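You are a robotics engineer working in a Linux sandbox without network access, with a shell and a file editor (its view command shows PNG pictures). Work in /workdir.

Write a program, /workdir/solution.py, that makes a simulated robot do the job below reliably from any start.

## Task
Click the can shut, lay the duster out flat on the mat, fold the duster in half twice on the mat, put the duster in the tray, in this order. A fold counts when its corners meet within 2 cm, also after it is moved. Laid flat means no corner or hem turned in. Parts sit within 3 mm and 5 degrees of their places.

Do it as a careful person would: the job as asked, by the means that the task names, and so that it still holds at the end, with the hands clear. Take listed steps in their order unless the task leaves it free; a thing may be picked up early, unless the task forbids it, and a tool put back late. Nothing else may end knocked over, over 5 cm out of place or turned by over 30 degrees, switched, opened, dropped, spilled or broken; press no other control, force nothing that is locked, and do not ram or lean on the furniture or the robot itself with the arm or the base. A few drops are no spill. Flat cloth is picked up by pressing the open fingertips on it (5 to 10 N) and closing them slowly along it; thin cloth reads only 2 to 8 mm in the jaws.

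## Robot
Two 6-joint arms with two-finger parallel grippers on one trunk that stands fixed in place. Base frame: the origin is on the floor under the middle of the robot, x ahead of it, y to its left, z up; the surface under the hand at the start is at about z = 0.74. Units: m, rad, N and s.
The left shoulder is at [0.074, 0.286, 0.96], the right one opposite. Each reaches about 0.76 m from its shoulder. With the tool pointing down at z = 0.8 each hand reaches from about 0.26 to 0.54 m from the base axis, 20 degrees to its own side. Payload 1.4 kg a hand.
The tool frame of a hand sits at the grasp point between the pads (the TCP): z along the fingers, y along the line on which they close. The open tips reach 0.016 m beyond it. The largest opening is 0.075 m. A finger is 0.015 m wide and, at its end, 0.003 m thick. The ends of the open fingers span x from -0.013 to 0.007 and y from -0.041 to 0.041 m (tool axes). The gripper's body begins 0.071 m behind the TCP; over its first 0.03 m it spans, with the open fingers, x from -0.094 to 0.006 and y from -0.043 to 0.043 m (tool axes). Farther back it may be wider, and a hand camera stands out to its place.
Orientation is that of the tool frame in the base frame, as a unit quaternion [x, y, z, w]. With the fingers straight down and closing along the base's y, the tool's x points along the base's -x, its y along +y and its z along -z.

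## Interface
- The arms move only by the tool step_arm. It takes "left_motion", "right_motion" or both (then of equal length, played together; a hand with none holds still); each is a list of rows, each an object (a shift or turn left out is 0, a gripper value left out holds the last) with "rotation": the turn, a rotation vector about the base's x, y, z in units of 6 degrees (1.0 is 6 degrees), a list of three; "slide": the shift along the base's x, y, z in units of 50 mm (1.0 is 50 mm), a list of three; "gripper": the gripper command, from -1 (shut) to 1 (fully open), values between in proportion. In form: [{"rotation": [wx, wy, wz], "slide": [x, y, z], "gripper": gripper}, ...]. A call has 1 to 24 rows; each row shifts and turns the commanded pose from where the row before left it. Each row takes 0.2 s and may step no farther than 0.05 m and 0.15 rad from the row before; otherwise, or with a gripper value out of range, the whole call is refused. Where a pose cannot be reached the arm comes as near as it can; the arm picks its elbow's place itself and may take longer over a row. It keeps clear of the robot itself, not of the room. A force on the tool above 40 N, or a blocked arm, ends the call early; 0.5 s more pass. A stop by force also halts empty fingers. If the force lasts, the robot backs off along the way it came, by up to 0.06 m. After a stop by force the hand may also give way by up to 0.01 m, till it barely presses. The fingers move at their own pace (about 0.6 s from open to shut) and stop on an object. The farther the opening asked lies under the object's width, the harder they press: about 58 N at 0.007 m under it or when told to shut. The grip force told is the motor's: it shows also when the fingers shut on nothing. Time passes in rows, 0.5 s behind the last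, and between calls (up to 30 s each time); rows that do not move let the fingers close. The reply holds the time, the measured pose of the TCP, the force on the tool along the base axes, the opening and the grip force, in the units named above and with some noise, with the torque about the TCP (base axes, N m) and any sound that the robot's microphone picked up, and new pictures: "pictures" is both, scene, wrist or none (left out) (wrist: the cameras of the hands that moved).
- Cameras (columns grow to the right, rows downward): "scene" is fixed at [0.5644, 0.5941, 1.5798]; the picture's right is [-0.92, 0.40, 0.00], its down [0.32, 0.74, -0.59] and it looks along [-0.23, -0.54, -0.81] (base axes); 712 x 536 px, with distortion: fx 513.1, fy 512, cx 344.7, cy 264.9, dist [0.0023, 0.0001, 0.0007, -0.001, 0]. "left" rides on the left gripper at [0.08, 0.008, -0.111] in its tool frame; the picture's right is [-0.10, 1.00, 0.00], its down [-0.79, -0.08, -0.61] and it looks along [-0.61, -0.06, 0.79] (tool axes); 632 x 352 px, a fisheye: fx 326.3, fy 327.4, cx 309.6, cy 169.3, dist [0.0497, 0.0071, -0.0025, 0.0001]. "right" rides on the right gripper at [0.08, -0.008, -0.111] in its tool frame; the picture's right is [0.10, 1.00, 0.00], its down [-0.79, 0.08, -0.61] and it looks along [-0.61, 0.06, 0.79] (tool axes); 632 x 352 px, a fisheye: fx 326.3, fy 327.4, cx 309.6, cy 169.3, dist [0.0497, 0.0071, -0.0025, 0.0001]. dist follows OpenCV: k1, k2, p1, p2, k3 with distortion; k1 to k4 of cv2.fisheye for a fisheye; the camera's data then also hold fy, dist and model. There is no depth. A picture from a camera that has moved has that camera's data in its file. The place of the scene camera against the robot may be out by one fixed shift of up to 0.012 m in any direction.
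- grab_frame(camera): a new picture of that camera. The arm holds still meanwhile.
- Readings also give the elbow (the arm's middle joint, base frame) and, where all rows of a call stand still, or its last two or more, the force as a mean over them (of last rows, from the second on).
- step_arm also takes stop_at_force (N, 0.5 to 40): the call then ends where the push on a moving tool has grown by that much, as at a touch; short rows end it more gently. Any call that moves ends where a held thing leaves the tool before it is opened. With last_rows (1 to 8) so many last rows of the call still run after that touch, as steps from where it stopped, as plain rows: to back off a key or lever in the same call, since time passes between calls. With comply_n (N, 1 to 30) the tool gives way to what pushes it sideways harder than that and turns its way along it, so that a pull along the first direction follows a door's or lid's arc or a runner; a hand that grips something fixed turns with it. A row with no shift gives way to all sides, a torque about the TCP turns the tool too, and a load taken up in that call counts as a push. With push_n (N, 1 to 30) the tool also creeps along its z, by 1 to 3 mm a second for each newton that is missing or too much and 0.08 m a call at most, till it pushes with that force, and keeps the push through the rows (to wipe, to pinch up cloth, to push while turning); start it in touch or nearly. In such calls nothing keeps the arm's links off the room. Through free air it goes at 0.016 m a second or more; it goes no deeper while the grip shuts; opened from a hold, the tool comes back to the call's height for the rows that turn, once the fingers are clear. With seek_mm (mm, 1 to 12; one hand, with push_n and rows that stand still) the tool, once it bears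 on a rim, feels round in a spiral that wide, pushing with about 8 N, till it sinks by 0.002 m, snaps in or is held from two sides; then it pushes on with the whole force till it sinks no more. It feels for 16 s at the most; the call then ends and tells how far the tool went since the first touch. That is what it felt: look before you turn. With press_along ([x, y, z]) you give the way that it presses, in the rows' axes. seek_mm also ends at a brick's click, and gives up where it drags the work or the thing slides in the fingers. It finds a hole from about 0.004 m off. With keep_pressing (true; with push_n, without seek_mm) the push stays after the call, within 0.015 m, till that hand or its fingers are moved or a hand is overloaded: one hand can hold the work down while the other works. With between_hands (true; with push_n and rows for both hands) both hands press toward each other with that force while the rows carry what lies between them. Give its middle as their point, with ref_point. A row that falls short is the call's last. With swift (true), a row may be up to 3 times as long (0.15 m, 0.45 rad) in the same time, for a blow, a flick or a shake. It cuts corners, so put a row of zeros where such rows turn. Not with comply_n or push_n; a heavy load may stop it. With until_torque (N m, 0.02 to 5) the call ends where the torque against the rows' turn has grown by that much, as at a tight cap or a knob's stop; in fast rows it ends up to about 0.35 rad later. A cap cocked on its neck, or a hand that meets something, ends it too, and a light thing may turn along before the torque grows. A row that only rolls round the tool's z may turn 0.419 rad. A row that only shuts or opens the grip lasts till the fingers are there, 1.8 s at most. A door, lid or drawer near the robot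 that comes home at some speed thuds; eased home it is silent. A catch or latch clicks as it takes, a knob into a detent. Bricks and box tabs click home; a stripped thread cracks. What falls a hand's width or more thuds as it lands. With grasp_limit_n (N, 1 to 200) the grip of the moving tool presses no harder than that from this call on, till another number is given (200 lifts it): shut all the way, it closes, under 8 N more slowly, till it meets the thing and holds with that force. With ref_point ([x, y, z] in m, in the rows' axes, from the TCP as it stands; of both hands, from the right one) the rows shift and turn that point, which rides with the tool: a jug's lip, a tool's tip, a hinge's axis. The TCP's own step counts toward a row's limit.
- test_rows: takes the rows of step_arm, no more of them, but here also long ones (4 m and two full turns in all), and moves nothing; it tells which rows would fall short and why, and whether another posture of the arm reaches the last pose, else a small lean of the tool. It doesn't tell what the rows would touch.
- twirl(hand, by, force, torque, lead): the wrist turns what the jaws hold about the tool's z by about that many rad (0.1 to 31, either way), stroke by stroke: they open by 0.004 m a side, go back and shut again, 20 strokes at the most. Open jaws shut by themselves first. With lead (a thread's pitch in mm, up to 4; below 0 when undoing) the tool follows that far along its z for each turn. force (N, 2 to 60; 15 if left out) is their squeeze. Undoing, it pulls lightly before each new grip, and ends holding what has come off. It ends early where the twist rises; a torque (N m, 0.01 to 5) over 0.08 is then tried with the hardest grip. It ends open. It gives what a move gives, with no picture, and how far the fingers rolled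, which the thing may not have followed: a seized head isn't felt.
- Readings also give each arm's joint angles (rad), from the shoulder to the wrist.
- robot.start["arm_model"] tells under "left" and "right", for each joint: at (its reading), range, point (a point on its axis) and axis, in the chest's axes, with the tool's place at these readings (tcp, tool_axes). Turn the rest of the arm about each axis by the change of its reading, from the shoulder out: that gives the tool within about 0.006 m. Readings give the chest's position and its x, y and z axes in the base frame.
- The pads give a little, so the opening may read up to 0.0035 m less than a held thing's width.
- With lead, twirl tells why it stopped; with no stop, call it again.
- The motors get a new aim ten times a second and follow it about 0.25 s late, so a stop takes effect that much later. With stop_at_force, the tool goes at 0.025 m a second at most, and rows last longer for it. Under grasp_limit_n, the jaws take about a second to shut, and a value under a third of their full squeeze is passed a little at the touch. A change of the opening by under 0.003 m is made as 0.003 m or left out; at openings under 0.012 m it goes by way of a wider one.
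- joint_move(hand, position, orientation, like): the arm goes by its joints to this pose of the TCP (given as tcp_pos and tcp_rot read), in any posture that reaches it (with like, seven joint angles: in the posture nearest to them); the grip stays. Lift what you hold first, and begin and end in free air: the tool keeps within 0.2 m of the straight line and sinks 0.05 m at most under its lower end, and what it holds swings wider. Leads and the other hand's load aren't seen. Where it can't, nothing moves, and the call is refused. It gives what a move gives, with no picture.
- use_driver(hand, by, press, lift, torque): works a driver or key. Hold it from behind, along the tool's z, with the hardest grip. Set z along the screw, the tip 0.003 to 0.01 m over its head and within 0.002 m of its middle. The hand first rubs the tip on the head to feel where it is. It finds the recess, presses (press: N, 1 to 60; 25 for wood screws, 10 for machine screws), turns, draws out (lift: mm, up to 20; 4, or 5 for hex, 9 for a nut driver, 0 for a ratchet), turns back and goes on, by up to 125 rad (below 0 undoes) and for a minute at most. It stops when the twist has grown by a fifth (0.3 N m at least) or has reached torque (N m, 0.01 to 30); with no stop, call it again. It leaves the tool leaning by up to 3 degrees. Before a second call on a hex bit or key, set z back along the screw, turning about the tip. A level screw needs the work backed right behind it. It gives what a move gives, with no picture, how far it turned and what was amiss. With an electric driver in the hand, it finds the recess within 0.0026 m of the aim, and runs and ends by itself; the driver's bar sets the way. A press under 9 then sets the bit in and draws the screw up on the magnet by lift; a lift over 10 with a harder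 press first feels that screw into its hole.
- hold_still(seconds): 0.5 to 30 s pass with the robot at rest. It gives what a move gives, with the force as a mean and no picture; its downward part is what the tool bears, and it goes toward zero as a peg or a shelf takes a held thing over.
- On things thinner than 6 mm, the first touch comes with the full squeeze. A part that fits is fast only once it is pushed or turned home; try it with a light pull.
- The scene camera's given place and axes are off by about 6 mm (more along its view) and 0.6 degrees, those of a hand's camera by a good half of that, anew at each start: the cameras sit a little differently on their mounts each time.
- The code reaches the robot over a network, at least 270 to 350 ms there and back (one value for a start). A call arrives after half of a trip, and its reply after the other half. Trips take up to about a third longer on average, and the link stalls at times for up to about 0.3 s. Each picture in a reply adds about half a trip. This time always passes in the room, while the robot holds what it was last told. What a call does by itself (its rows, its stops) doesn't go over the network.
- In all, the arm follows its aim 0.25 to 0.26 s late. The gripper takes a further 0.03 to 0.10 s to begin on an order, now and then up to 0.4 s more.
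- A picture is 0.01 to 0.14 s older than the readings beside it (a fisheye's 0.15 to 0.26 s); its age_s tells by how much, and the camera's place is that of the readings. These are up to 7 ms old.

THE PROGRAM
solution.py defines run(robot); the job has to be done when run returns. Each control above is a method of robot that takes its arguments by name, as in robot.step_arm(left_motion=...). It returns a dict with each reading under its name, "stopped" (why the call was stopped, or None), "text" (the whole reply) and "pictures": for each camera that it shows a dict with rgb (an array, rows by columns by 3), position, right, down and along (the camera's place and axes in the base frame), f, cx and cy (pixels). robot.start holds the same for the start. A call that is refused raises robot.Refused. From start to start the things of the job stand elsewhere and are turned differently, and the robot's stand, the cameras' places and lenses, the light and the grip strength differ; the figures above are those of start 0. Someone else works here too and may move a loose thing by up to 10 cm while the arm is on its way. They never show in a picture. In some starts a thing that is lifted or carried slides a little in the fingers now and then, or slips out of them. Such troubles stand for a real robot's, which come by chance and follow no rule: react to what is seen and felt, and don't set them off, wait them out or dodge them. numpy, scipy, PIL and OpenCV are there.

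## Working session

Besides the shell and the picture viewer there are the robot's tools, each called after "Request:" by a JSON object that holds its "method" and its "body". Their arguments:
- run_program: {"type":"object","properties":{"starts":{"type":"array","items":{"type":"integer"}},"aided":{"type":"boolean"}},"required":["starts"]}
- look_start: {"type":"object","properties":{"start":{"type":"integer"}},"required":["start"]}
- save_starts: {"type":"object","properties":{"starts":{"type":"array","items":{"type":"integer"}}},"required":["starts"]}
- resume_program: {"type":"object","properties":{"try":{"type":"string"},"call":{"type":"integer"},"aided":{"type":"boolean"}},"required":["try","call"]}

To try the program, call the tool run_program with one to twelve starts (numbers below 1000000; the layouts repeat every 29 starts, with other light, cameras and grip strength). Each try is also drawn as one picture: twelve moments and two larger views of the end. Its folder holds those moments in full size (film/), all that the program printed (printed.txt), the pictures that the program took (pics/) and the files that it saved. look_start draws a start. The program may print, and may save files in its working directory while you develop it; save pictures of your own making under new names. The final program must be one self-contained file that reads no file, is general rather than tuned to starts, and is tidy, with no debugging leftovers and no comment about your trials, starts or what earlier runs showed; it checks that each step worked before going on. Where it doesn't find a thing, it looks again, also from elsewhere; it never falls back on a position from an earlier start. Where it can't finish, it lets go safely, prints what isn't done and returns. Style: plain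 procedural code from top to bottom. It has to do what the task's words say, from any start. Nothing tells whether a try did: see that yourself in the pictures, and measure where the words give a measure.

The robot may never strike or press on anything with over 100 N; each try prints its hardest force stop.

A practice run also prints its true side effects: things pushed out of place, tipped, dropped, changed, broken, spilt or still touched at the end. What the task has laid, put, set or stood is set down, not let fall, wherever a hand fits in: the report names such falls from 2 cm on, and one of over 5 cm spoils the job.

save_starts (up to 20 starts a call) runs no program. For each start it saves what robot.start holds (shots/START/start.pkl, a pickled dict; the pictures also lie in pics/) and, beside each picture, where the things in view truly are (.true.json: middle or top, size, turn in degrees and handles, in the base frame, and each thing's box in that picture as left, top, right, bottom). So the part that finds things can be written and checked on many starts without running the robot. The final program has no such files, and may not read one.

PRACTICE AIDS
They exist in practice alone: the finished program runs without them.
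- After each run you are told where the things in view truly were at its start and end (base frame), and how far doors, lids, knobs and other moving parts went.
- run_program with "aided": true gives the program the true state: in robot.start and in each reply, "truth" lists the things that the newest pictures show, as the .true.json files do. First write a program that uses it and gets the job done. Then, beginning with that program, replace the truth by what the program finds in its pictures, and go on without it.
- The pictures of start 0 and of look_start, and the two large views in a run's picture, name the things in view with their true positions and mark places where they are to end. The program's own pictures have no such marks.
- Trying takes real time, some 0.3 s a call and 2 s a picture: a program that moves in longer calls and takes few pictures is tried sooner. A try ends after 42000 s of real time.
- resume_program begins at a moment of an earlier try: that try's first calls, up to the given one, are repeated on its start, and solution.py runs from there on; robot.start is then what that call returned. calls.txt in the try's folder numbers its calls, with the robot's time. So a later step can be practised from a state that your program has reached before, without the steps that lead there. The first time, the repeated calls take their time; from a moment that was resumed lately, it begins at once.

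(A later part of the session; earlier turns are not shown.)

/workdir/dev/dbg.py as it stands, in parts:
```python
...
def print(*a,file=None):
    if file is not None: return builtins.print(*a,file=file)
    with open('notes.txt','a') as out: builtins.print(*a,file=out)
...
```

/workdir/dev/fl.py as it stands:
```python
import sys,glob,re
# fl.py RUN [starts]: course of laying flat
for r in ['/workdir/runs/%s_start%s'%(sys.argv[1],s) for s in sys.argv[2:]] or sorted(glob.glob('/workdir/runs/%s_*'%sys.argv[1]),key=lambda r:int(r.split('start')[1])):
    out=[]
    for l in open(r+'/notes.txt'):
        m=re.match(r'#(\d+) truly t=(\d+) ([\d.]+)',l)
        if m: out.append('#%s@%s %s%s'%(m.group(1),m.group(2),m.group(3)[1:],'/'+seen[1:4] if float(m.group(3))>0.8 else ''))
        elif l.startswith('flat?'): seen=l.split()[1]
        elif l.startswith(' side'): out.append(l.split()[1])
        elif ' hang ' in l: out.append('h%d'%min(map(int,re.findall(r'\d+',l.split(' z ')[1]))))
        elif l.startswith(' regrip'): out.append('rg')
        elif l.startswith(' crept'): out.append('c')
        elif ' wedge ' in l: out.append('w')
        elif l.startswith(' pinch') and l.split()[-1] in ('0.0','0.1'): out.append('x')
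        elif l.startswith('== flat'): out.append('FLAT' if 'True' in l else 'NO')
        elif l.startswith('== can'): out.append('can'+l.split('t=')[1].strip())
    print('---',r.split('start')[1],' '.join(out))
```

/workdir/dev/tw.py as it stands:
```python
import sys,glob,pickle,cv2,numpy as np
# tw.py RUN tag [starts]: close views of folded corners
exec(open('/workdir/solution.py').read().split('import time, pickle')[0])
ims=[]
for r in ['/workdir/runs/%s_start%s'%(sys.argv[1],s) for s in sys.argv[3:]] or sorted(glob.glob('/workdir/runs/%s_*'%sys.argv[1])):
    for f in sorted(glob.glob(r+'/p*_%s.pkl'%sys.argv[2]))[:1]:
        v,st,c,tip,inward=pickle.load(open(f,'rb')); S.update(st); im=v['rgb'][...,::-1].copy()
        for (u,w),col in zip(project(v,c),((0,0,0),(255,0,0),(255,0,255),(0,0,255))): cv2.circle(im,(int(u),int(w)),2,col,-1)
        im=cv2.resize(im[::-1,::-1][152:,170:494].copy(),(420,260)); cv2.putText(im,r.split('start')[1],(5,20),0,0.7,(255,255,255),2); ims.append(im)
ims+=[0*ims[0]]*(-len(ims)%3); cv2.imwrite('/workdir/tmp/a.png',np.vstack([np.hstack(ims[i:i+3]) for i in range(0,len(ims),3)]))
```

Request:
{"method": "run_program", "body": {"starts": [200,201,202,203,204,205,206,207,208,209,210,211], "aided": true}}

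```text
start 200: the program ran to its end; ended at 741 s after 336 calls; force stops 0; side effects: none; picture: runs/163_start200/film.png
truly, at the start (base frame, m): wax can middle [0.322, -0.033, 0.759], turned 123.0 degrees; wax can lid middle [0.417, -0.166, 0.746], turned 133.0 degrees; duster middle [0.557, -0.016, 0.76], its own corners [[0.5, 0.011, 0.741], [0.481, -0.077, 0.749], [0.591, 0.024, 0.75], [0.57, 0.087, 0.742]], 23% lying open; mat top [0.46, 0.205, 0.74], turned -90.0 degrees; tray top [0.44, 0.409, 0.744], turned -108.0 degrees; blue shorts middle [0.475, -0.525, 0.766], its own corners (two of the hem, then the upper outer ends) [[0.503, -0.448, 0.741], [0.511, -0.625, 0.741], [0.47, -0.514, 0.761], [0.5, -0.505, 0.768]], the middle of its top edge [0.515, -0.454, 0.765], 21% lying open; crayon middle [0.371, -0.261, 0.748], turned -20.0 degrees; tray middle [0.44, 0.409, 0.755], turned -108.0 degrees
truly, at the end (base frame, m): wax can middle [0.322, -0.034, 0.759], turned 123.0 degrees; wax can lid middle [0.322, -0.034, 0.777], turned 171.0 degrees; duster middle [0.45, 0.404, 0.749], its own corners [[0.365, 0.353, 0.751], [0.378, 0.338, 0.753], [0.361, 0.352, 0.745], [0.368, 0.351, 0.754]], 26% lying open; mat top [0.46, 0.205, 0.74], turned -90.0 degrees; tray top [0.449, 0.406, 0.744], turned -108.0 degrees; crayon middle [0.371, -0.261, 0.748], turned -20.0 degrees; tray middle [0.449, 0.406, 0.755], turned -108.0 degrees; blue shorts middle [0.475, -0.525, 0.766], its own corners (two of the hem, then the upper outer ends) [[0.503, -0.448, 0.741], [0.511, -0.625, 0.741], [0.47, -0.514, 0.761], [0.5, -0.505, 0.768]], the middle of its top edge [0.515, -0.454, 0.765], 21% lying open

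start 201: the program ran to its end; ended at 678 s after 316 calls; force stops 0; side effects: none; picture: runs/163_start201/film.png
truly, at the start (base frame, m): wax can middle [0.293, -0.144, 0.759], turned -44.0 degrees; wax can lid middle [0.296, -0.275, 0.746], turned 81.0 degrees; duster middle [0.507, -0.128, 0.76], its own corners [[0.45, -0.121, 0.741], [0.437, -0.204, 0.765], [0.527, -0.095, 0.755], [0.493, -0.025, 0.751]], 22% lying open; mat top [0.41, 0.055, 0.74], turned -90.0 degrees; tray top [0.403, 0.322, 0.744], turned -104.0 degrees; crayon middle [0.321, -0.411, 0.748], turned -20.0 degrees; tray middle [0.403, 0.322, 0.755], turned -104.0 degrees
truly, at the end (base frame, m): wax can middle [0.294, -0.166, 0.759], turned -44.0 degrees; wax can lid middle [0.294, -0.166, 0.777], turned 120.0 degrees; duster middle [0.383, 0.115, 0.747], its own corners [[0.315, -0.02, 0.742], [0.32, -0.016, 0.741], [0.316, 0.225, 0.772], [0.316, 0.223, 0.769]], 39% lying open; mat top [0.41, 0.055, 0.74], turned -90.0 degrees; tray top [0.404, 0.322, 0.744], turned -102.0 degrees; crayon middle [0.321, -0.411, 0.748], turned -20.0 degrees; tray middle [0.404, 0.322, 0.755], turned -102.0 degrees; blue shorts middle [0.425, -0.675, 0.766], its own corners (two of the hem, then the upper outer ends) [[0.453, -0.598, 0.741], [0.461, -0.775, 0.741], [0.42, -0.664, 0.761], [0.45, -0.655, 0.768]], the middle of its top edge [0.465, -0.604, 0.765], 21% lying open

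start 202: the program ran to its end; ended at 720 s after 338 calls; force stops 0; side effects: none; picture: runs/163_start202/film.png
truly, at the start (base frame, m): wax can middle [0.283, -0.196, 0.759], turned -30.0 degrees; wax can lid middle [0.217, -0.286, 0.746], turned 5.0 degrees; duster middle [0.441, -0.258, 0.759], its own corners [[0.388, -0.242, 0.741], [0.371, -0.327, 0.752], [0.492, -0.225, 0.742], [0.449, -0.146, 0.744]], 24% lying open; mat top [0.36, 0.005, 0.74], turned -90.0 degrees; tray top [0.429, 0.245, 0.744], turned -64.0 degrees; crayon middle [0.271, -0.461, 0.748], turned -20.0 degrees; tray middle [0.429, 0.245, 0.755], turned -64.0 degrees
truly, at the end (base frame, m): wax can middle [0.287, -0.22, 0.759], turned -31.0 degrees; wax can lid middle [0.287, -0.22, 0.777], turned 90.0 degrees; duster middle [0.421, 0.241, 0.748], its own corners [[0.397, 0.142, 0.753], [0.388, 0.148, 0.748], [0.387, 0.149, 0.746], [0.394, 0.148, 0.755]], 26% lying open; mat top [0.36, 0.005, 0.74], turned -90.0 degrees; tray top [0.431, 0.246, 0.744], turned -63.0 degrees; crayon middle [0.271, -0.461, 0.748], turned -20.0 degrees; tray middle [0.431, 0.246, 0.755], turned -63.0 degrees; blue shorts middle [0.375, -0.725, 0.766], its own corners (two of the hem, then the upper outer ends) [[0.403, -0.648, 0.741], [0.411, -0.825, 0.741], [0.37, -0.714, 0.761], [0.4, -0.705, 0.768]], the middle of its top edge [0.415, -0.654, 0.765], 21% lying open

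start 203: the program ran to its end; ended at 884 s after 428 calls; force stops 0; side effects: none; picture: runs/163_start203/film.png
truly, at the start (base frame, m): wax can middle [0.321, -0.156, 0.759], turned -100.0 degrees; wax can lid middle [0.328, -0.326, 0.746], turned 99.0 degrees; duster middle [0.478, -0.141, 0.76], its own corners [[0.409, -0.117, 0.741], [0.409, -0.22, 0.752], [0.515, -0.112, 0.741], [0.473, -0.033, 0.742]], 24% lying open; mat top [0.41, 0.055, 0.74], turned -90.0 degrees; tray top [0.426, 0.296, 0.744], turned -91.0 degrees; crayon middle [0.321, -0.411, 0.748], turned -20.0 degrees; tray middle [0.426, 0.296, 0.755], turned -91.0 degrees
truly, at the end (base frame, m): wax can middle [0.322, -0.167, 0.759], turned -100.0 degrees; wax can lid middle [0.322, -0.167, 0.777], turned 138.0 degrees; duster middle [0.382, 0.059, 0.745], its own corners [[0.537, 0.184, 0.742], [0.256, 0.192, 0.741], [0.251, -0.072, 0.758], [0.488, 0.03, 0.753]], 71% lying open; mat top [0.41, 0.055, 0.74], turned -90.0 degrees; tray top [0.425, 0.305, 0.744], turned -89.0 degrees; crayon middle [0.321, -0.411, 0.748], turned -20.0 degrees; tray middle [0.425, 0.305, 0.755], turned -89.0 degrees; blue shorts middle [0.425, -0.675, 0.766], its own corners (two of the hem, then the upper outer ends) [[0.453, -0.598, 0.741], [0.461, -0.775, 0.741], [0.42, -0.664, 0.761], [0.45, -0.655, 0.768]], the middle of its top edge [0.465, -0.604, 0.765], 21% lying open

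start 204: the program ran to its end; ended at 594 s after 288 calls; force stops 0; side effects: none; picture: runs/163_start204/film.png
truly, at the start (base frame, m): wax can middle [0.304, -0.135, 0.759], turned 50.0 degrees; wax can lid middle [0.271, -0.259, 0.746], turned -110.0 degrees; duster middle [0.491, -0.223, 0.758], its own corners [[0.411, -0.182, 0.741], [0.413, -0.289, 0.749], [0.54, -0.181, 0.742], [0.506, -0.112, 0.741]], 25% lying open; mat top [0.41, 0.055, 0.74], turned -90.0 degrees; tray top [0.46, 0.343, 0.744], turned -100.0 degrees; crayon middle [0.322, -0.411, 0.748], turned -20.0 degrees; tray middle [0.46, 0.343, 0.755], turned -100.0 degrees
truly, at the end (base frame, m): wax can middle [0.307, -0.163, 0.759], turned 50.0 degrees; wax can lid middle [0.307, -0.163, 0.777], turned -86.0 degrees; duster middle [0.452, 0.335, 0.748], its own corners [[0.381, 0.272, 0.753], [0.374, 0.269, 0.752], [0.373, 0.269, 0.747], [0.38, 0.278, 0.757]], 26% lying open; mat top [0.41, 0.055, 0.74], turned -90.0 degrees; tray top [0.458, 0.339, 0.744], turned -100.0 degrees; crayon middle [0.322, -0.411, 0.748], turned -20.0 degrees; tray middle [0.458, 0.339, 0.755], turned -100.0 degrees; blue shorts middle [0.425, -0.675, 0.766], its own corners (two of the hem, then the upper outer ends) [[0.453, -0.598, 0.741], [0.461, -0.775, 0.741], [0.421, -0.664, 0.761], [0.45, -0.654, 0.768]], the middle of its top edge [0.466, -0.603, 0.765], 21% lying open

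start 205: the program ran to its end; ended at 954 s after 450 calls; force stops 0; side effects: none; picture: runs/163_start205/film.png
truly, at the start (base frame, m): wax can middle [0.376, -0.19, 0.759], turned -23.0 degrees; wax can lid middle [0.358, -0.295, 0.746], turned -132.0 degrees; duster middle [0.562, -0.27, 0.761], its own corners [[0.489, -0.238, 0.741], [0.491, -0.329, 0.752], [0.577, -0.222, 0.746], [0.613, -0.17, 0.754]], 20% lying open; mat top [0.46, 0.055, 0.74], turned -90.0 degrees; tray top [0.484, 0.249, 0.744], turned -122.0 degrees; crayon middle [0.371, -0.411, 0.748], turned -20.0 degrees; tray middle [0.484, 0.249, 0.755], turned -122.0 degrees
truly, at the end (base frame, m): wax can middle [0.376, -0.191, 0.759], turned -23.0 degrees; wax can lid middle [0.376, -0.191, 0.777], turned -133.0 degrees; duster middle [0.481, 0.024, 0.758], its own corners [[0.604, 0.016, 0.775], [0.489, 0.007, 0.745], [0.383, 0.032, 0.75], [0.407, -0.007, 0.75]], 21% lying open; mat top [0.46, 0.055, 0.74], turned -90.0 degrees; tray top [0.482, 0.246, 0.744], turned -121.0 degrees; crayon middle [0.371, -0.411, 0.748], turned -20.0 degrees; tray middle [0.482, 0.246, 0.755], turned -121.0 degrees; blue shorts middle [0.475, -0.675, 0.766], its own corners (two of the hem, then the upper outer ends) [[0.503, -0.598, 0.741], [0.511, -0.775, 0.741], [0.47, -0.664, 0.761], [0.5, -0.655, 0.768]], the middle of its top edge [0.515, -0.604, 0.765], 21% lying open

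start 206: the program ran to its end; ended at 686 s after 328 calls; force stops 0; side effects: none; picture: runs/163_start206/film.png
truly, at the start (base frame, m): wax can middle [0.362, -0.187, 0.759], turned 17.0 degrees; wax can lid middle [0.356, -0.28, 0.746], turned -136.0 degrees; duster middle [0.559, -0.236, 0.758], its own corners [[0.5, -0.213, 0.741], [0.478, -0.297, 0.766], [0.6, -0.203, 0.744], [0.575, -0.129, 0.743]], 25% lying open; mat top [0.46, 0.005, 0.74], turned -90.0 degrees; tray top [0.404, 0.27, 0.744], turned -84.0 degrees; crayon middle [0.371, -0.461, 0.748], turned -20.0 degrees; tray middle [0.404, 0.27, 0.755], turned -84.0 degrees
truly, at the end (base frame, m): wax can middle [0.363, -0.216, 0.759], turned 17.0 degrees; wax can lid middle [0.363, -0.216, 0.777], turned -119.0 degrees; duster middle [0.416, -0.022, 0.742], its own corners [[0.536, -0.188, 0.741], [0.254, -0.145, 0.741], [0.288, 0.137, 0.744], [0.58, 0.105, 0.743]], 96% lying open; mat top [0.46, 0.005, 0.74], turned -90.0 degrees; tray top [0.402, 0.26, 0.744], turned -85.0 degrees; crayon middle [0.371, -0.461, 0.748], turned -20.0 degrees; tray middle [0.402, 0.26, 0.755], turned -85.0 degrees

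start 207: the program ran to its end; ended at 681 s after 331 calls; force stops 0; side effects: none; picture: runs/163_start207/film.png
truly, at the start (base frame, m): wax can middle [0.335, -0.138, 0.759], turned -87.0 degrees; wax can lid middle [0.342, -0.252, 0.746], turned -8.0 degrees; duster middle [0.542, -0.19, 0.76], its own corners [[0.501, -0.168, 0.741], [0.453, -0.24, 0.752], [0.593, -0.145, 0.752], [0.567, -0.084, 0.741]], 21% lying open; mat top [0.46, 0.105, 0.74], turned -90.0 degrees; tray top [0.498, 0.383, 0.744], turned -80.0 degrees; crayon middle [0.371, -0.361, 0.748], turned -20.0 degrees; blue shorts middle [0.475, -0.625, 0.766], its own corners (two of the hem, then the upper outer ends) [[0.503, -0.548, 0.741], [0.511, -0.725, 0.741], [0.47, -0.614, 0.761], [0.5, -0.605, 0.768]], the middle of its top edge [0.515, -0.554, 0.765], 21% lying open; tray middle [0.498, 0.383, 0.755], turned -80.0 degrees
truly, at the end (base frame, m): wax can middle [0.335, -0.139, 0.759], turned -87.0 degrees; wax can lid middle [0.335, -0.139, 0.777], turned -34.0 degrees; duster middle [0.472, 0.189, 0.746], its own corners [[0.476, 0.261, 0.773], [0.334, 0.118, 0.745], [0.331, 0.109, 0.742], [0.469, 0.269, 0.77]], 43% lying open; mat top [0.46, 0.105, 0.74], turned -90.0 degrees; tray top [0.508, 0.392, 0.744], turned -80.0 degrees; crayon middle [0.371, -0.361, 0.748], turned -20.0 degrees; tray middle [0.508, 0.392, 0.755], turned -80.0 degrees; blue shorts middle [0.475, -0.625, 0.766], its own corners (two of the hem, then the upper outer ends) [[0.503, -0.548, 0.741], [0.511, -0.725, 0.741], [0.47, -0.614, 0.761], [0.5, -0.605, 0.768]], the middle of its top edge [0.515, -0.554, 0.765], 21% lying open

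start 208: the program ran to its end; ended at 673 s after 292 calls; force stops 0; side effects: none; picture: runs/163_start208/film.png
truly, at the start (base frame, m): wax can middle [0.385, -0.018, 0.759], turned 49.0 degrees; wax can lid middle [0.328, -0.136, 0.746], turned 102.0 degrees; duster middle [0.566, -0.032, 0.761], its own corners [[0.52, 0.029, 0.741], [0.477, -0.042, 0.762], [0.624, -0.02, 0.742], [0.635, 0.037, 0.754]], 22% lying open; mat top [0.46, 0.205, 0.74], turned -90.0 degrees; tray top [0.529, 0.399, 0.744], turned -69.0 degrees; blue shorts middle [0.475, -0.525, 0.766], its own corners (two of the hem, then the upper outer ends) [[0.503, -0.448, 0.741], [0.511, -0.625, 0.741], [0.47, -0.514, 0.761], [0.5, -0.505, 0.768]], the middle of its top edge [0.515, -0.454, 0.765], 21% lying open; crayon middle [0.371, -0.261, 0.748], turned -20.0 degrees; tray middle [0.529, 0.399, 0.755], turned -69.0 degrees
truly, at the end (base frame, m): wax can middle [0.384, -0.018, 0.759], turned 49.0 degrees; wax can lid middle [0.384, -0.018, 0.777], turned 83.0 degrees; duster middle [0.449, 0.189, 0.746], its own corners [[0.604, 0.25, 0.744], [0.39, 0.33, 0.741], [0.291, 0.064, 0.741], [0.58, 0.069, 0.741]], 72% lying open; mat top [0.46, 0.205, 0.74], turned -90.0 degrees; tray top [0.527, 0.392, 0.744], turned -70.0 degrees; crayon middle [0.371, -0.261, 0.748], turned -20.0 degrees; blue shorts middle [0.475, -0.525, 0.766], its own corners (two of the hem, then the upper outer ends) [[0.503, -0.448, 0.741], [0.511, -0.625, 0.741], [0.47, -0.514, 0.761], [0.5, -0.505, 0.768]], the middle of its top edge [0.515, -0.454, 0.765], 21% lying open; tray middle [0.527, 0.392, 0.755], turned -70.0 degrees

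start 209: the program ran to its end; ended at 736 s after 319 calls; force stops 0; side effects: none; picture: runs/163_start209/film.png
truly, at the start (base frame, m): wax can middle [0.288, -0.099, 0.759], turned 99.0 degrees; wax can lid middle [0.339, -0.221, 0.746], turned 3.0 degrees; duster middle [0.506, -0.135, 0.758], its own corners [[0.462, -0.106, 0.741], [0.407, -0.159, 0.755], [0.55, -0.11, 0.746], [0.535, -0.039, 0.743]], 23% lying open; mat top [0.41, 0.155, 0.74], turned -90.0 degrees; tray top [0.474, 0.404, 0.744], turned -83.0 degrees; crayon middle [0.321, -0.311, 0.748], turned -20.0 degrees; tray middle [0.474, 0.404, 0.755], turned -83.0 degrees
truly, at the end (base frame, m): wax can middle [0.289, -0.099, 0.759], turned 99.0 degrees; wax can lid middle [0.289, -0.099, 0.777], turned 30.0 degrees; duster middle [0.469, 0.405, 0.748], its own corners [[0.424, 0.317, 0.75], [0.412, 0.323, 0.751], [0.411, 0.322, 0.746], [0.421, 0.324, 0.759]], 26% lying open; mat top [0.41, 0.155, 0.74], turned -90.0 degrees; tray top [0.476, 0.402, 0.744], turned -83.0 degrees; crayon middle [0.321, -0.311, 0.748], turned -20.0 degrees; blue shorts middle [0.425, -0.575, 0.766], its own corners (two of the hem, then the upper outer ends) [[0.453, -0.498, 0.741], [0.461, -0.675, 0.741], [0.42, -0.564, 0.761], [0.45, -0.555, 0.768]], the middle of its top edge [0.465, -0.504, 0.765], 21% lying open; tray middle [0.476, 0.402, 0.755], turned -83.0 degrees

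start 210: the program ran to its end; ended at 689 s after 302 calls; force stops 0; side effects: none; picture: runs/163_start210/film.png
truly, at the start (base frame, m): wax can middle [0.273, -0.023, 0.759], turned -54.0 degrees; wax can lid middle [0.28, -0.162, 0.746], turned -143.0 degrees; duster middle [0.476, 0.008, 0.759], its own corners [[0.417, 0.015, 0.741], [0.408, -0.076, 0.75], [0.525, 0.048, 0.741], [0.432, 0.1, 0.742]], 26% lying open; mat top [0.36, 0.205, 0.74], turned -90.0 degrees; tray top [0.446, 0.476, 0.744], turned -106.0 degrees; blue shorts middle [0.375, -0.525, 0.766], its own corners (two of the hem, then the upper outer ends) [[0.403, -0.448, 0.741], [0.411, -0.625, 0.741], [0.371, -0.514, 0.761], [0.4, -0.504, 0.768]], the middle of its top edge [0.416, -0.453, 0.765], 21% lying open; crayon middle [0.272, -0.261, 0.748], turned -20.0 degrees; tray middle [0.446, 0.476, 0.755], turned -106.0 degrees
truly, at the end (base frame, m): wax can middle [0.273, -0.023, 0.759], turned -54.0 degrees; wax can lid middle [0.273, -0.023, 0.777], turned -127.0 degrees; duster middle [0.391, 0.208, 0.742], its own corners [[0.249, 0.062, 0.746], [0.541, 0.069, 0.743], [0.533, 0.305, 0.741], [0.239, 0.317, 0.746]], 89% lying open; mat top [0.36, 0.205, 0.74], turned -90.0 degrees; tray top [0.46, 0.483, 0.744], turned -107.0 degrees; crayon middle [0.272, -0.261, 0.748], turned -20.0 degrees; blue shorts middle [0.375, -0.525, 0.766], its own corners (two of the hem, then the upper outer ends) [[0.403, -0.448, 0.741], [0.411, -0.625, 0.741], [0.371, -0.514, 0.761], [0.4, -0.504, 0.768]], the middle of its top edge [0.416, -0.453, 0.765], 21% lying open; tray middle [0.46, 0.483, 0.755], turned -107.0 degrees

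start 211: the program ran to its end; ended at 1026 s after 478 calls; force stops 0; side effects: none; picture: runs/163_start211/film.png
truly, at the start (base frame, m): wax can middle [0.249, -0.092, 0.759], turned 94.0 degrees; wax can lid middle [0.342, -0.175, 0.746], turned -155.0 degrees; duster middle [0.476, -0.07, 0.758], its own corners [[0.427, -0.064, 0.741], [0.396, -0.138, 0.756], [0.512, -0.035, 0.741], [0.474, 0.038, 0.743]], 24% lying open; mat top [0.41, 0.155, 0.74], turned -90.0 degrees; tray top [0.421, 0.405, 0.744], turned -70.0 degrees; crayon middle [0.321, -0.311, 0.748], turned -20.0 degrees; tray middle [0.421, 0.405, 0.755], turned -70.0 degrees
truly, at the end (base frame, m): wax can middle [0.249, -0.092, 0.759], turned 94.0 degrees; wax can lid middle [0.249, -0.092, 0.777], turned -131.0 degrees; duster middle [0.329, 0.177, 0.75], its own corners [[0.296, 0.134, 0.741], [0.322, 0.102, 0.747], [0.263, 0.332, 0.75], [0.456, 0.278, 0.751]], 40% lying open; mat top [0.41, 0.155, 0.74], turned -90.0 degrees; tray top [0.428, 0.4, 0.744], turned -69.0 degrees; crayon middle [0.321, -0.311, 0.748], turned -20.0 degrees; tray middle [0.428, 0.4, 0.755], turned -69.0 degrees; blue shorts middle [0.425, -0.575, 0.766], its own corners (two of the hem, then the upper outer ends) [[0.453, -0.498, 0.741], [0.461, -0.675, 0.741], [0.42, -0.564, 0.761], [0.45, -0.555, 0.768]], the middle of its top edge [0.465, -0.504, 0.765], 21% lying open
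```

```bash
cd /workdir/dev; python3 fl.py 163; python3 rel.py 163
```

```text
--- 200 can113 #1@143 .23 c h5 w #4@287 .94/.91 s #5@314 .97/.94 #6@314 .97/.94 FLAT
--- 201 can85 #1@128 .22 c h9 w #4@266 .86/.84 s #5@292 .82/.81 L #7@425 .96/.93 s #8@450 .98/.94 #9@450 .98/.94 FLAT
--- 202 can137 #1@199 .24 c h8 w #4@365 .96/.94 s #5@394 .97/.95 #6@394 .97/.95 FLAT
--- 203 can95 #1@142 .24 c h7 w #4@290 .95/.92 s #5@314 .97/.95 #6@314 .97/.95 FLAT #35@592 .26 h10 rg c h19 h17 rg c h6 w NO
--- 204 can58 #1@106 .25 c h7 x w #4@268 .95/.92 s #5@294 .97/.95 #6@294 .97/.95 FLAT
--- 205 can78 #1@109 .20 c h9 w #4@275 .95/.91 s #5@300 .96/.93 s #6@324 .99/.95 #7@324 .99/.95 FLAT #24@537 .46 x h11 h12 rg c h10 h9 rg c h12 h10 rg c h9 h8 rg c NO
--- 206 can69 #1@117 .25 c h9 w #4@266 .94/.92 s #5@289 .98/.96 #6@289 .98/.96 FLAT #25@525 .43 h7 w NO
--- 207 can117 #1@184 .21 c h7 w #4@352 .94/.90 s #5@380 .99/.95 #6@380 .99/.95 FLAT NO
--- 208 can131 #1@174 .22 c h8 w #4@332 .64 L #6@468 .85/.81 s #7@497 .85/.82 L NO
--- 209 can114 #1@165 .23 c h6 w #4@329 .96/.93 s #5@364 .95/.92 s #6@395 .00/.96 #7@395 .00/.96 FLAT
--- 210 can117 #1@167 .26 c h8 w #4@325 .89/.86 s #5@350 .90/.87 s #6@376 .86/.83 N #7@463 .92/.90 s #8@487 .93/.90 s #9@511 .87/.85 L NO
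--- 211 can81 #1@111 .24 c h5 x x h5 rg h13 h14 rg c h13 h12 rg h6 w #10@576 .41 h12 rg c h9 w h8 rg c h11 h11 rg c h17 w NO
--- 200 {'high': 0.055}|
  flat t=314|mr-7/-20:-17|mr-1/-29:-29|mr4/-13:-11|ml-1/2:-2|mat R -8,6,6 L -10,2,2|R 20,-5,8 g20|Fover 10|drawn 285/286 (20,-5,7 -15,270,37 -5,279,38)|FL [[1, 39], [10, 40]]|Fover 1|Fo 2.2|Fbehind 0.00/1.00|free 24/24 (20,-6,7 -3,3,7 6,-1,11)|sq[153,161]|twice 24/24 (20,-6,7 -3,3,7 6,-1,11) g19|twice 25/25 (19,-6,6 -4,5,3 3,0,8) g13|sq[153,159]|o3.6|scoop 25/25|rim 15/16|sq[168,152]|trayl 22/23 (22,-3,7 4,3,5 7,2,8) g23|home 22/23|Not done: fold 
--- 201 {'high': 0.055}|
  flat t=450|mr0/-1:2|ml2/1:-4|mat R -2,-4,2 L -4,-11,1|R -6,-4,1 g1|Fover 26|drawn 272/274 (-6,-4,1 4,240,20 11,268,31)|FL [[-32, 21], [-5, 32]]|Fover -2|FMISS o 0.0|FMISS o 0.0|FMISS o 0.0|home 245/246|Not done: fold 
--- 202 {'high': 0.055}|
  flat t=394|mr-2/1:-4|ml2/3:-1|mat R -4,3,0 L -6,2,1|R -6,3,-1 g3|Fover 21|drawn 285/287 (-6,2,-1 -13,283,36 -4,285,34)|FL [[8, 39], [10, 37]]|Fover -1|Fo 2.5|Fbehind 0.00/1.00|free 13/16 (-5,2,1 -2,-10,7 4,-8,10)|sq[151,157]|twice 12/15 (-5,1,1 -2,-11,7 4,-8,10) g9|sq[151,157]|o4.4|scoop 12/15|rim 11/14|sq[153,154]|trayl 11/13 (1,-1,2 7,-9,7 6,-2,9) g12|home 12/14|The job is done
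--- 203 {'high': 0.055}|
  flat t=314|mr-2/3:3|ml-5/-2:-3|mat R -4,3,4 L -6,2,2|R -5,3,4 g4|Fover 19|drawn 289/291 (-5,3,4 -15,289,38 -10,289,32)|FL [[14, 39], [14, 33]]|Fover -1|Fo 2.4|Fbehind 0.00/1.00|free 7/12 (-5,2,2 -6,-4,8 -1,-1,12)|sq[152,156]|twice 6/12 (-5,2,2 -5,-4,8 0,-1,12) g6|sq[152,154]|o4.7|scoop 7/12|rim 14/18|sq[168,150]|trayl 23/25 (-1,-1,4 18,-11,7 22,-7,10) g25 e7|
  flat False t=857|home 383/384|Not done: lay t
--- 204 {'high': 0.055}|
  flat t=294|mr-3/4:0|ml-3/-2:-4|mat R -4,3,4 L -2,-1,4|R -4,4,4 g4|Fover 19|drawn 285/287 (-4,3,4 -14,285,37 -10,285,37)|FL [[12, 41], [12, 41]]|Fover 0|Fo 2.3|Fbehind 0.00/1.00|free 7/12 (-4,2,5 -2,3,8 1,7,10)|sq[156,158]|twice 7/12 (-5,2,5 -3,3,8 0,7,10) g10|sq[156,158]|o3.7|scoop 7/11|rim 10/13|sq[152,147]|trayl 11/15 (1,0,5 6,6,6 4,11,10) g15|home 11/15|The job is done
--- 205 {'high': 0.055}|
  flat t=324|mr-1/-0:3|ml1/-0:-2|mat R -7,6,13 L -6,2,6|R -2,2,9 g6|Fover 23|drawn 273/274 (-2,2,10 -4,266,34 -2,273,30)|FL [[-10, 35], [-3, 31]]|Fover -3|FMISS o 0.0|FMISS o 0.0|FMISS o 0.0|
  flat False t=922|home 221/222|Not done: lay t
--- 206 {'high': 0.055}|
  flat t=289|mr-0/7:7|mr-3/6:6|ml-2/2:-3|mat R -4,5,1 L -7,1,6|R -4,4,1 g2|Fover 20|drawn 268/270 (-4,4,1 -5,263,44 -2,268,34)|FL [[-9, 45], [-4, 35]]|Fover -0|FMISS o 0.0|FMISS o 0.0|FMISS o 0.0|
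  flat False t=661|home 410/410|Not done: lay t
--- 207 {'high': 0.055}|
  flat t=380|mr2/1:4|ml-4/-5:-17|mat R -3,1,3 L -4,-9,18|R -2,2,3 g5|Fover 29|drawn 272/274 (-1,0,3 23,254,25 20,272,27)|FL [[-19, 27], [-1, 29]]|Fover -0|FMISS o 0.0|FMISS o 0.0|FMISS o 0.0|
  flat False t=616|home 210/212|Not done: lay t
--- 208 {'high': 0.055}|
  flat False t=632|home 363/363|Not done: lay t
--- 209 {'high': 0.055}|
  flat t=395|mr-2/3:2|ml-1/-2:-4|mat R -7,7,6 L -7,4,2|R -4,6,6 g11|Fover 11|drawn 289/291 (-4,6,6 -18,289,37 -14,287,25)|FL [[16, 40], [14, 28]]|Fover -1|Fo 2.3|Fbehind 0.00/1.00|free 10/14 (-3,4,1 -9,-4,4 -8,3,12)|sq[156,149]|twice 10/14 (-3,4,1 -9,-4,4 -8,3,12) g10|sq[157,149]|o4.2|scoop 9/14|rim 10/12|sq[159,151]|trayl 13/16 (1,1,4 13,-4,4 9,3,13) g16|home 13/16|The job is done
--- 210 {'high': 0.055}|
  flat False t=638|home 390/390|Not done: lay t
--- 211 {'high': 0.055}|
  flat False t=999|home 237/237|Not done: lay t
```

```bash
cd /workdir/dev; for s in 201 202 203 204 205 206 207 209; do echo $s; grep -E "released|oncer|drawn| end " ../runs/163_start$s/notes.txt | head -9 | cut -c1-130; done; cat wg.py sh.py; ls ../runs/163_start205/ | head -60
```

```text
201
#15 released 0.47 [[308, 16, 1], [302, 12, 2], [313, 278, 13], [320, 278, 6]]
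#16 oncer 0.47 [[309, 16, 1], [303, 12, 2], [314, 278, 13], [321, 278, 6]]
 end 1 [0.456 0.009] [-0.003  0.004]
 end 1 [0.305 0.016] [-0.005  0.011]
#18 drawn 0.47 [[312, -10, 1], [306, -14, 2], [316, 230, 21], [323, 258, 32]]
 end 1 [ 0.463 -0.015] [ 0.004 -0.02 ]
 end 1 [ 0.31  -0.012] [-0.    -0.017]
 end 1 [0.306 0.26 ] [-0.004 -0.014]
 end 0 [0.458 0.274] [0. 0.]
202
#12 released 0.49 [[318, -43, 3], [312, -40, 2], [314, 236, 9], [323, 229, 5]]
#13 oncer 0.49 [[318, -43, 3], [312, -40, 2], [315, 236, 9], [324, 229, 5]]
 end 1 [ 0.469 -0.04 ] [0.008 0.007]
 end 1 [ 0.311 -0.042] [-0.002  0.006]
#15 drawn 0.50 [[322, -66, 3], [316, -64, 2], [309, 217, 39], [318, 219, 37]]
 end 1 [ 0.475 -0.061] [ 0.013 -0.013]
 end 1 [ 0.315 -0.064] [ 0.002 -0.016]
 end 1 [0.31  0.218] [-0.004 -0.004]
 end 1 [0.472 0.226] [0.011 0.004]
203
#12 released 0.47 [[319, 9, 1], [314, 12, 5], [314, 288, 9], [318, 282, 7]]
#13 oncer 0.47 [[319, 9, 1], [314, 12, 5], [315, 288, 9], [319, 282, 7]]
 end 1 [0.466 0.013] [0.005 0.007]
 end 1 [0.313 0.01 ] [0.    0.004]
#15 drawn 0.51 [[322, -11, 1], [317, -8, 5], [307, 278, 39], [312, 278, 33]]
 end 1 [ 0.472 -0.001] [ 0.011 -0.007]
 end 1 [ 0.318 -0.01 ] [ 0.005 -0.016]
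 end 1 [0.309 0.277] [-0.004  0.001]
 end 1 [0.454 0.287] [-0.008  0.011]
204
#12 released 0.47 [[322, 4, 4], [318, 7, 8], [314, 285, 13], [319, 281, 9]]
#13 oncer 0.47 [[322, 3, 4], [318, 7, 8], [315, 285, 13], [320, 281, 9]]
 end 1 [0.468 0.009] [0.006 0.009]
 end 1 [0.316 0.004] [0.002 0.004]
#15 drawn 0.50 [[325, -15, 4], [321, -12, 8], [311, 270, 41], [315, 270, 41]]
 end 1 [ 0.475 -0.006] [ 0.012 -0.007]
 end 1 [ 0.321 -0.014] [ 0.007 -0.015]
 end 1 [0.309 0.271] [-0.006  0.   ]
 end 1 [0.471 0.282] [0.008 0.012]
205
#13 released 0.48 [[320, 10, 2], [318, 12, 11], [317, 293, 15], [321, 282, 5]]
#14 oncer 0.48 [[321, 10, 2], [319, 12, 11], [317, 293, 15], [321, 282, 5]]
 end 1 [0.471 0.01 ] [0.006 0.008]
 end 1 [0.32 0.01] [0.004 0.008]
#16 drawn 0.46 [[323, -16, 1], [321, -14, 11], [319, 250, 35], [321, 257, 31]]
 end 1 [ 0.476 -0.014] [ 0.011 -0.016]
 end 1 [ 0.323 -0.016] [ 0.007 -0.018]
 end 1 [0.308 0.255] [-0.008 -0.017]
 end 0 [0.464 0.272] [0. 0.]
206
#14 released 0.49 [[316, -44, 1], [312, -40, 2], [315, 239, 15], [320, 230, 7]]
#15 oncer 0.49 [[317, -43, 1], [313, -39, 2], [316, 240, 15], [321, 231, 7]]
 end 1 [ 0.467 -0.042] [0.003 0.006]
 end 1 [ 0.311 -0.042] [-0.004  0.005]
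#17 drawn 0.45 [[322, -63, 1], [318, -59, 2], [317, 200, 45], [320, 205, 35]]
 end 1 [ 0.476 -0.061] [ 0.012 -0.013]
 end 1 [ 0.317 -0.063] [ 0.002 -0.015]
 end 1 [0.306 0.205] [-0.009 -0.017]
 end 0 [0.463 0.222] [0. 0.]
207
#12 released 0.49 [[305, 69, 2], [303, 71, 5], [328, 351, 23], [324, 339, 7]]
#13 oncer 0.49 [[306, 69, 2], [304, 71, 5], [329, 351, 23], [325, 339, 7]]
 end 1 [0.452 0.06 ] [-0.005  0.004]
 end 1 [0.304 0.07 ] [-0.005  0.014]
#15 drawn 0.48 [[307, 40, 2], [306, 40, 5], [330, 294, 27], [327, 312, 29]]
 end 1 [0.459 0.031] [ 0.001 -0.024]
 end 1 [0.307 0.04 ] [-0.001 -0.015]
 end 1 [0.313 0.309] [ 0.004 -0.017]
 end 1 [0.448 0.307] [-0.009 -0.018]
209
#13 released 0.48 [[335, 104, 3], [331, 110, 9], [320, 388, 16], [324, 379, 11]]
#14 oncer 0.48 [[337, 103, 3], [333, 109, 9], [322, 387, 16], [326, 378, 11]]
 end 1 [0.483 0.11 ] [0.022 0.004]
 end 1 [0.335 0.103] [ 0.022 -0.004]
#16 drawn 0.50 [[339, 91, 3], [335, 97, 9], [321, 380, 40], [325, 378, 28]]
 end 1 [0.491 0.101] [ 0.03  -0.006]
 end 1 [0.337 0.09 ] [ 0.024 -0.016]
 end 1 [0.327 0.375] [ 0.015 -0.   ]
 end 1 [0.463 0.386] [0.001 0.01 ]
import sys,glob,re,cv2,numpy as np
# wg.py RUN regex nth cols [starts]: wrist pictures
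ims=[]; cols=int(sys.argv[4]); W=1520//cols
for r in ['/workdir/runs/%s_start%s'%(sys.argv[1],s) for s in sys.argv[5:]] or sorted(glob.glob('/workdir/runs/%s_*'%sys.argv[1]),key=lambda r:int(r.split('start')[1])):
    fs=[f for f in sorted(glob.glob(r+'/w*.jpg')) if re.search(sys.argv[2],f.split('/')[-1])]
    for f in eval('fs[%s]'%sys.argv[3]):
        im=cv2.resize(cv2.imread(f)[40:,100:530],(W,W*312//430),interpolation=cv2.INTER_AREA); cv2.putText(im,r.split('start')[1]+f.split('/')[-1][4:-4],(4,16),0,0.55,(0,0,255),2); ims.append(im)
while len(ims)%cols: ims.append(ims[0]*0)
cv2.imwrite('/workdir/tmp/a.png',np.vstack([np.hstack(ims[i:i+cols]) for i in range(0,len(ims),cols)]))
import sys,glob,cv2,numpy as np,os,re
# sh.py cols run regex [starts...] : the saved overhead shots
cols=int(sys.argv[1]); W=1260//cols; ims=[]
for r in ['/workdir/runs/%s_start%s'%(sys.argv[2],s) for s in sys.argv[4:]] or sorted(glob.glob('/workdir/runs/%s_*'%sys.argv[2]),key=lambda r:int(r.split('start')[1])):
    for f in sorted(glob.glob(r+'/s*.jpg')):
        b=os.path.basename(f)[1:-4]
        if re.search(sys.argv[3],b):
            im=cv2.resize(cv2.imread(f),(W,W),interpolation=cv2.INTER_AREA); t=r.split('start')[1]+':'+b.lstrip('0')
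            cv2.putText(im,t,(2,11),0,.4,(0,0,0),3); cv2.putText(im,t,(2,11),0,.4,(255,255,255),1); ims.append(im)
print(len(ims))
while len(ims)%cols: ims.append(0*ims[0])
cv2.imwrite('/workdir/tmp/a.png',np.vstack([np.hstack(ims[i:i+cols]) for i in range(0,len(ims),cols)]))
calls.txt
film
film.png
log.txt
notes.txt
p008_side.pkl
p009_drawn.pkl
p010_side.pkl
p011_drawn.pkl
p014_once.pkl
pics
printed.txt
s001_truly_t=109_0.20.jpg
s002_hang_0.15.jpg
s003_wedge_0.42.jpg
s004_truly_t=275_0.95.jpg
s005_truly_t=300_0.96.jpg
s006_truly_t=324_0.99.jpg
s007_truly_t=324_0.99.jpg
s012_onmat.jpg
s013_released.jpg
s014_oncer.jpg
s016_drawn.jpg
s024_truly_t=537_0.46.jpg
s025_hang_0.15.jpg
s026_hang_0.17.jpg
s027_hang_0.17.jpg
s028_hang_0.15.jpg
s029_hang_0.12.jpg
s030_hang_0.12.jpg
s031_hang_0.11.jpg
s032_hang_0.10.jpg
s033_home.jpg
settle.txt
solution.py
state.pkl
w008_side.jpg
w009_drawn.jpg
w010_side.jpg
w011_drawn.jpg
w015_end.jpg
w017_end.jpg
w018_end.jpg
w019_astride.jpg
w020_end.jpg
w021_astride.jpg
w022_end.jpg
w023_astride.jpg
```

```bash
cd /workdir/dev; python3 wg.py 163 '_end' 2:3 4 201 205 206 207 202 203 204 209; cp ../tmp/a.png ../tmp/b.png; python3 sh.py 6 163 'released|drawn' 201 205 206 207 202 203;  grep -n "draw_back" ../runs/163_start205/log.txt ../runs/163_start203/log.txt | cut -c1-150
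```

```text
12
../runs/163_start205/log.txt:165:441 press<draw_back l [385  54   1] d[  2   4 -14] y-90 p0 r0.1 f[-1  1  5] o49.6  
../runs/163_start205/log.txt:166:443 draw_back<fold_again l [387  42   1] d[  1 -12 -14] y-89 p-3 r-0.0 f[-3  6  7] o49.6  
../runs/163_start205/log.txt:167:445 draw_back<fold_again l [387  29   1] d[ -1 -14 -14] y-89 p-3 r0.2 f[-3  7  8] o49.6  
../runs/163_start205/log.txt:168:446 draw_back<fold_again l [386  26   1] d[ -2 -14 -14] y-89 p-3 r0.2 f[0 6 7] o49.6  
../runs/163_start205/log.txt:169:448 draw_back<fold_again l [388  28   1] d[ -2  -2 -15] y-90 p-2 r1.3 f[ 2 -2  7] o49.6  
../runs/163_start205/log.txt:170:449 draw_back<fold_again l [388  23  44] d[-2  3  0] y-90 p1 r0.7 f[ 0 -1 -1] o49.6  
../runs/163_start203/log.txt:164:420 press<draw_back l [381  55   2] d[ -2   2 -14] y-90 p0 r1.0 f[0 0 5] o50.5  
../runs/163_start203/log.txt:165:422 draw_back<fold_again l [380  50   3] d[ -2 -16 -14] y-90 p-4 r0.7 f[-3  6  7] o49.5  
../runs/163_start203/log.txt:166:423 draw_back<fold_again l [381  33   3] d[ -2 -18 -14] y-90 p-4 r0.8 f[-3  6  8] o49.5  
../runs/163_start203/log.txt:167:425 draw_back<fold_again l [381  33   3] d[ -3 -19 -14] y-90 p-4 r0.7 f[-3  6  9] o49.5  
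../runs/163_start203/log.txt:168:426 draw_back<fold_again l [384  36   3] d[ -2  -3 -15] y-90 p-2 r1.5 f[ 2 -3  7] o49.6  
../runs/163_start203/log.txt:169:427 draw_back<fold_again l [387  31  47] d[-6  1  0] y-90 p-0 r1.9 f[ 1  0 -1] o49.6  
```

View /workdir/tmp/b.png

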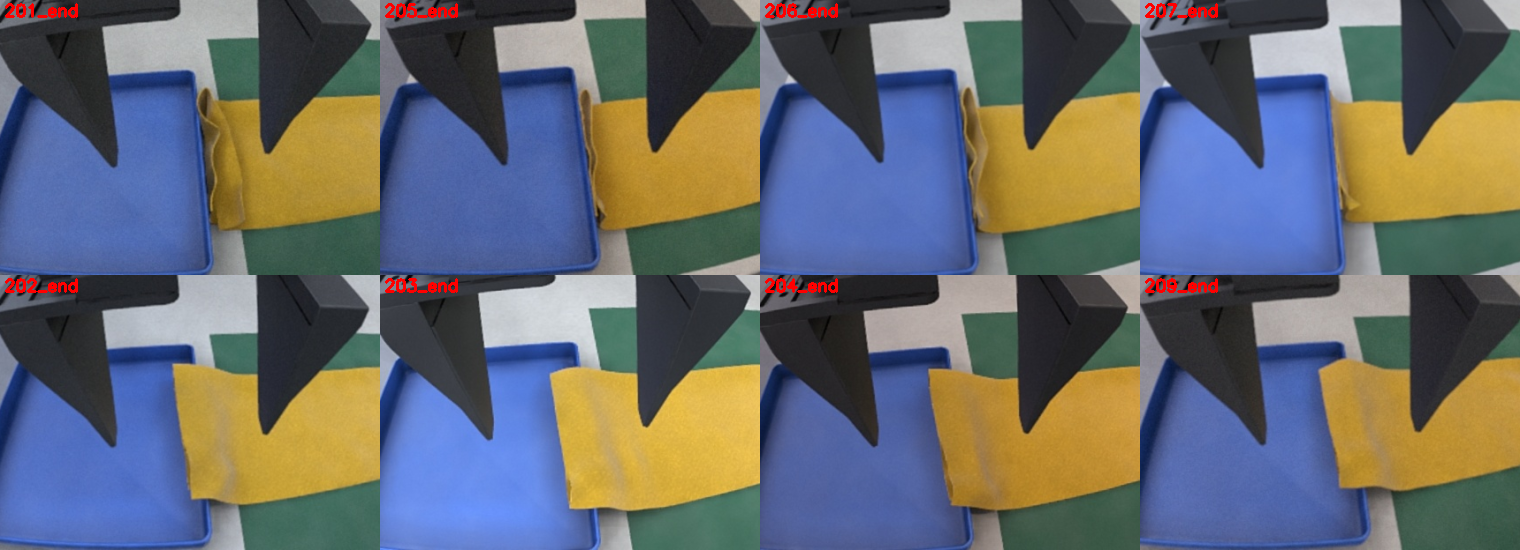

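View /workdir/tmp/a.png

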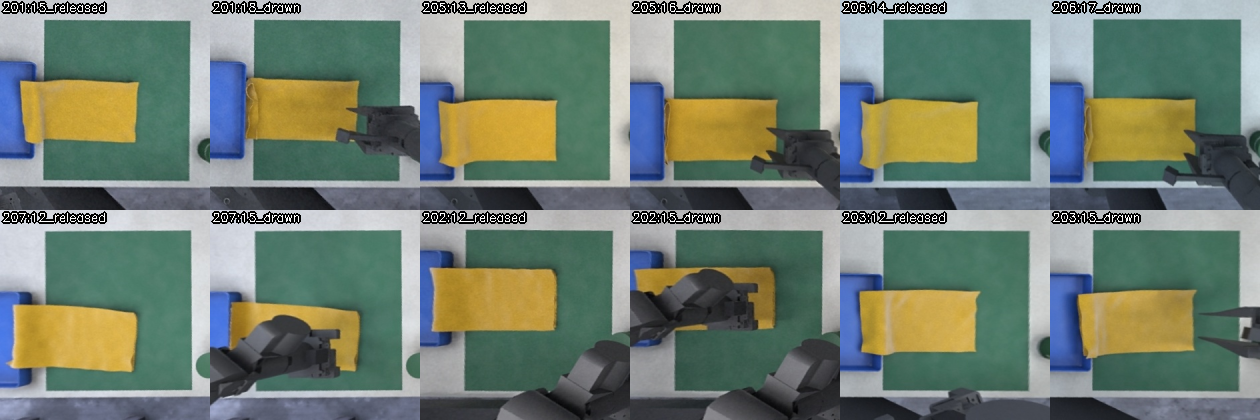

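```bash
cd /workdir/dev; cat > st.py <<'EOF'
import sys,glob,re,numpy as np
# st.py RUN...: corner offsets through the stow
for run in sys.argv[1:]:
  for r in sorted(glob.glob('/workdir/runs/%s_*'%run),key=lambda r:int(r.split('start')[1])):
    out=[]
    for l in open(r+'/notes.txt'):
        m=re.match(r'#(\d+) (\w+) ([\d.]+) (\[\[.*\]\])',l)
        if l[0]=='{': out.append(l.strip()[:60])
        if m and m.group(2) in ('scooped','raised','rim','trayl','down'):
            c=np.array(eval(m.group(4))); out.append('%s z%d '%(m.group(2)[:4],c[0,2])+' '.join('%d,%d'%tuple(v[:2]) for v in c[1:]-c[0]))
        elif l.startswith(' scoop'): out.append('o'+l.split()[-1])
    if len(out)>2: print(r.split('/')[-1],' | '.join(out))
EOF
python3 st.py 159 160 161 162 163; python3 sh.py 5 163 'scooped|rim|trayl' 203 209 202 204 200; cp ../tmp/a.png ../tmp/b.png; python3 tw.py 163 tray
```

```text
159_start164 {'high': 0.05} | o3.2 | scoo z1 -4,-1 -3,-12 0,-6 | rim z5 0,-1 5,0 4,4 | tray z5 0,-1 6,-4 4,3
159_start166 {'high': 0.05} | o3.8 | scoo z5 -7,3 -9,35 -5,42 | rim z7 -3,2 3,-5 -12,48 | tray z5 -4,2 8,-23 -16,48
159_start167 {'high': 0.075} | o3.6 | scoo z1 -3,1 -9,-18 -8,-9 | rim z5 1,0 4,-14 1,-11 | tray z5 0,0 4,-17 1,-11
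159_start170 {'high': 0.05} | o4.4 | scoo z1 0,4 1,-9 11,-1 | rim z41 9,5 11,-5 23,3 | tray z6 3,5 8,-6 13,3
159_start171 {'high': 0.075} | o4.0 | scoo z4 -7,4 1,-13 -5,0 | rim z6 -1,3 30,1 17,6 | tray z7 -1,3 29,-4 16,5
159_start172 {'high': 0.05} | o3.8 | scoo z1 -1,2 6,-36 16,-29 | rim z30 2,0 12,-41 21,-35 | tray z5 1,0 26,-35 33,-27
159_start175 {'high': 0.075} | o3.2 | scoo z1 -6,-1 -2,-4 5,2 | rim z5 1,0 5,-2 10,3 | tray z5 1,0 5,-2 9,4
161_start179 {'high': 0.075} | o4.1 | scoo z1 -3,2 -2,5 3,13 | rim z5 3,-1 11,4 13,12 | tray z5 3,-1 11,3 13,12
161_start182 {'high': 0.05} | o3.4 | scoo z1 -26,-7 -9,-5 -6,0 | rim z23 1,-2 22,2 13,6 | tray z5 1,-2 29,6 22,11
161_start183 {'high': 0.075} | o4.8 | scoo z1 3,-6 -4,-5 0,-6 | rim z7 5,-5 4,-4 4,1 | tray z6 6,-5 5,-3 5,4
161_start184 {'high': 0.05} | o3.7 | scoo z1 -32,0 -37,4 -33,13 | rim z12 2,0 0,5 1,15 | tray z5 1,0 -1,7 -1,16
162_start190 {'high': 0.055, 'drag': 0.0} | o3.7 | scoo z1 -2,5 11,-14 7,1 | rim z32 2,2 10,-18 6,-5 | tray z5 2,3 31,-14 24,-2
163_start200 {'high': 0.055} | o3.6 | scoo z2 20,-7 -3,4 5,0 | rim z17 15,-4 1,2 4,1 | tray z6 22,-3 4,3 7,2
163_start202 {'high': 0.055} | o4.4 | scoo z2 -5,1 -1,-10 4,-8 | rim z26 0,-2 6,-10 6,-2 | tray z6 1,-1 7,-9 6,-2
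163_start203 {'high': 0.055} | o4.7 | scoo z1 -5,2 -5,-5 0,-2 | rim z41 2,1 1,-13 5,-9 | tray z5 -1,-1 18,-11 22,-7
163_start204 {'high': 0.055} | o3.7 | scoo z3 -3,2 -2,3 2,7 | rim z15 2,0 5,5 3,10 | tray z7 1,0 6,6 4,11
163_start209 {'high': 0.055} | o4.2 | scoo z3 -2,3 -7,-5 -7,2 | rim z16 0,1 9,-4 6,4 | tray z6 1,1 13,-4 9,3
15
```

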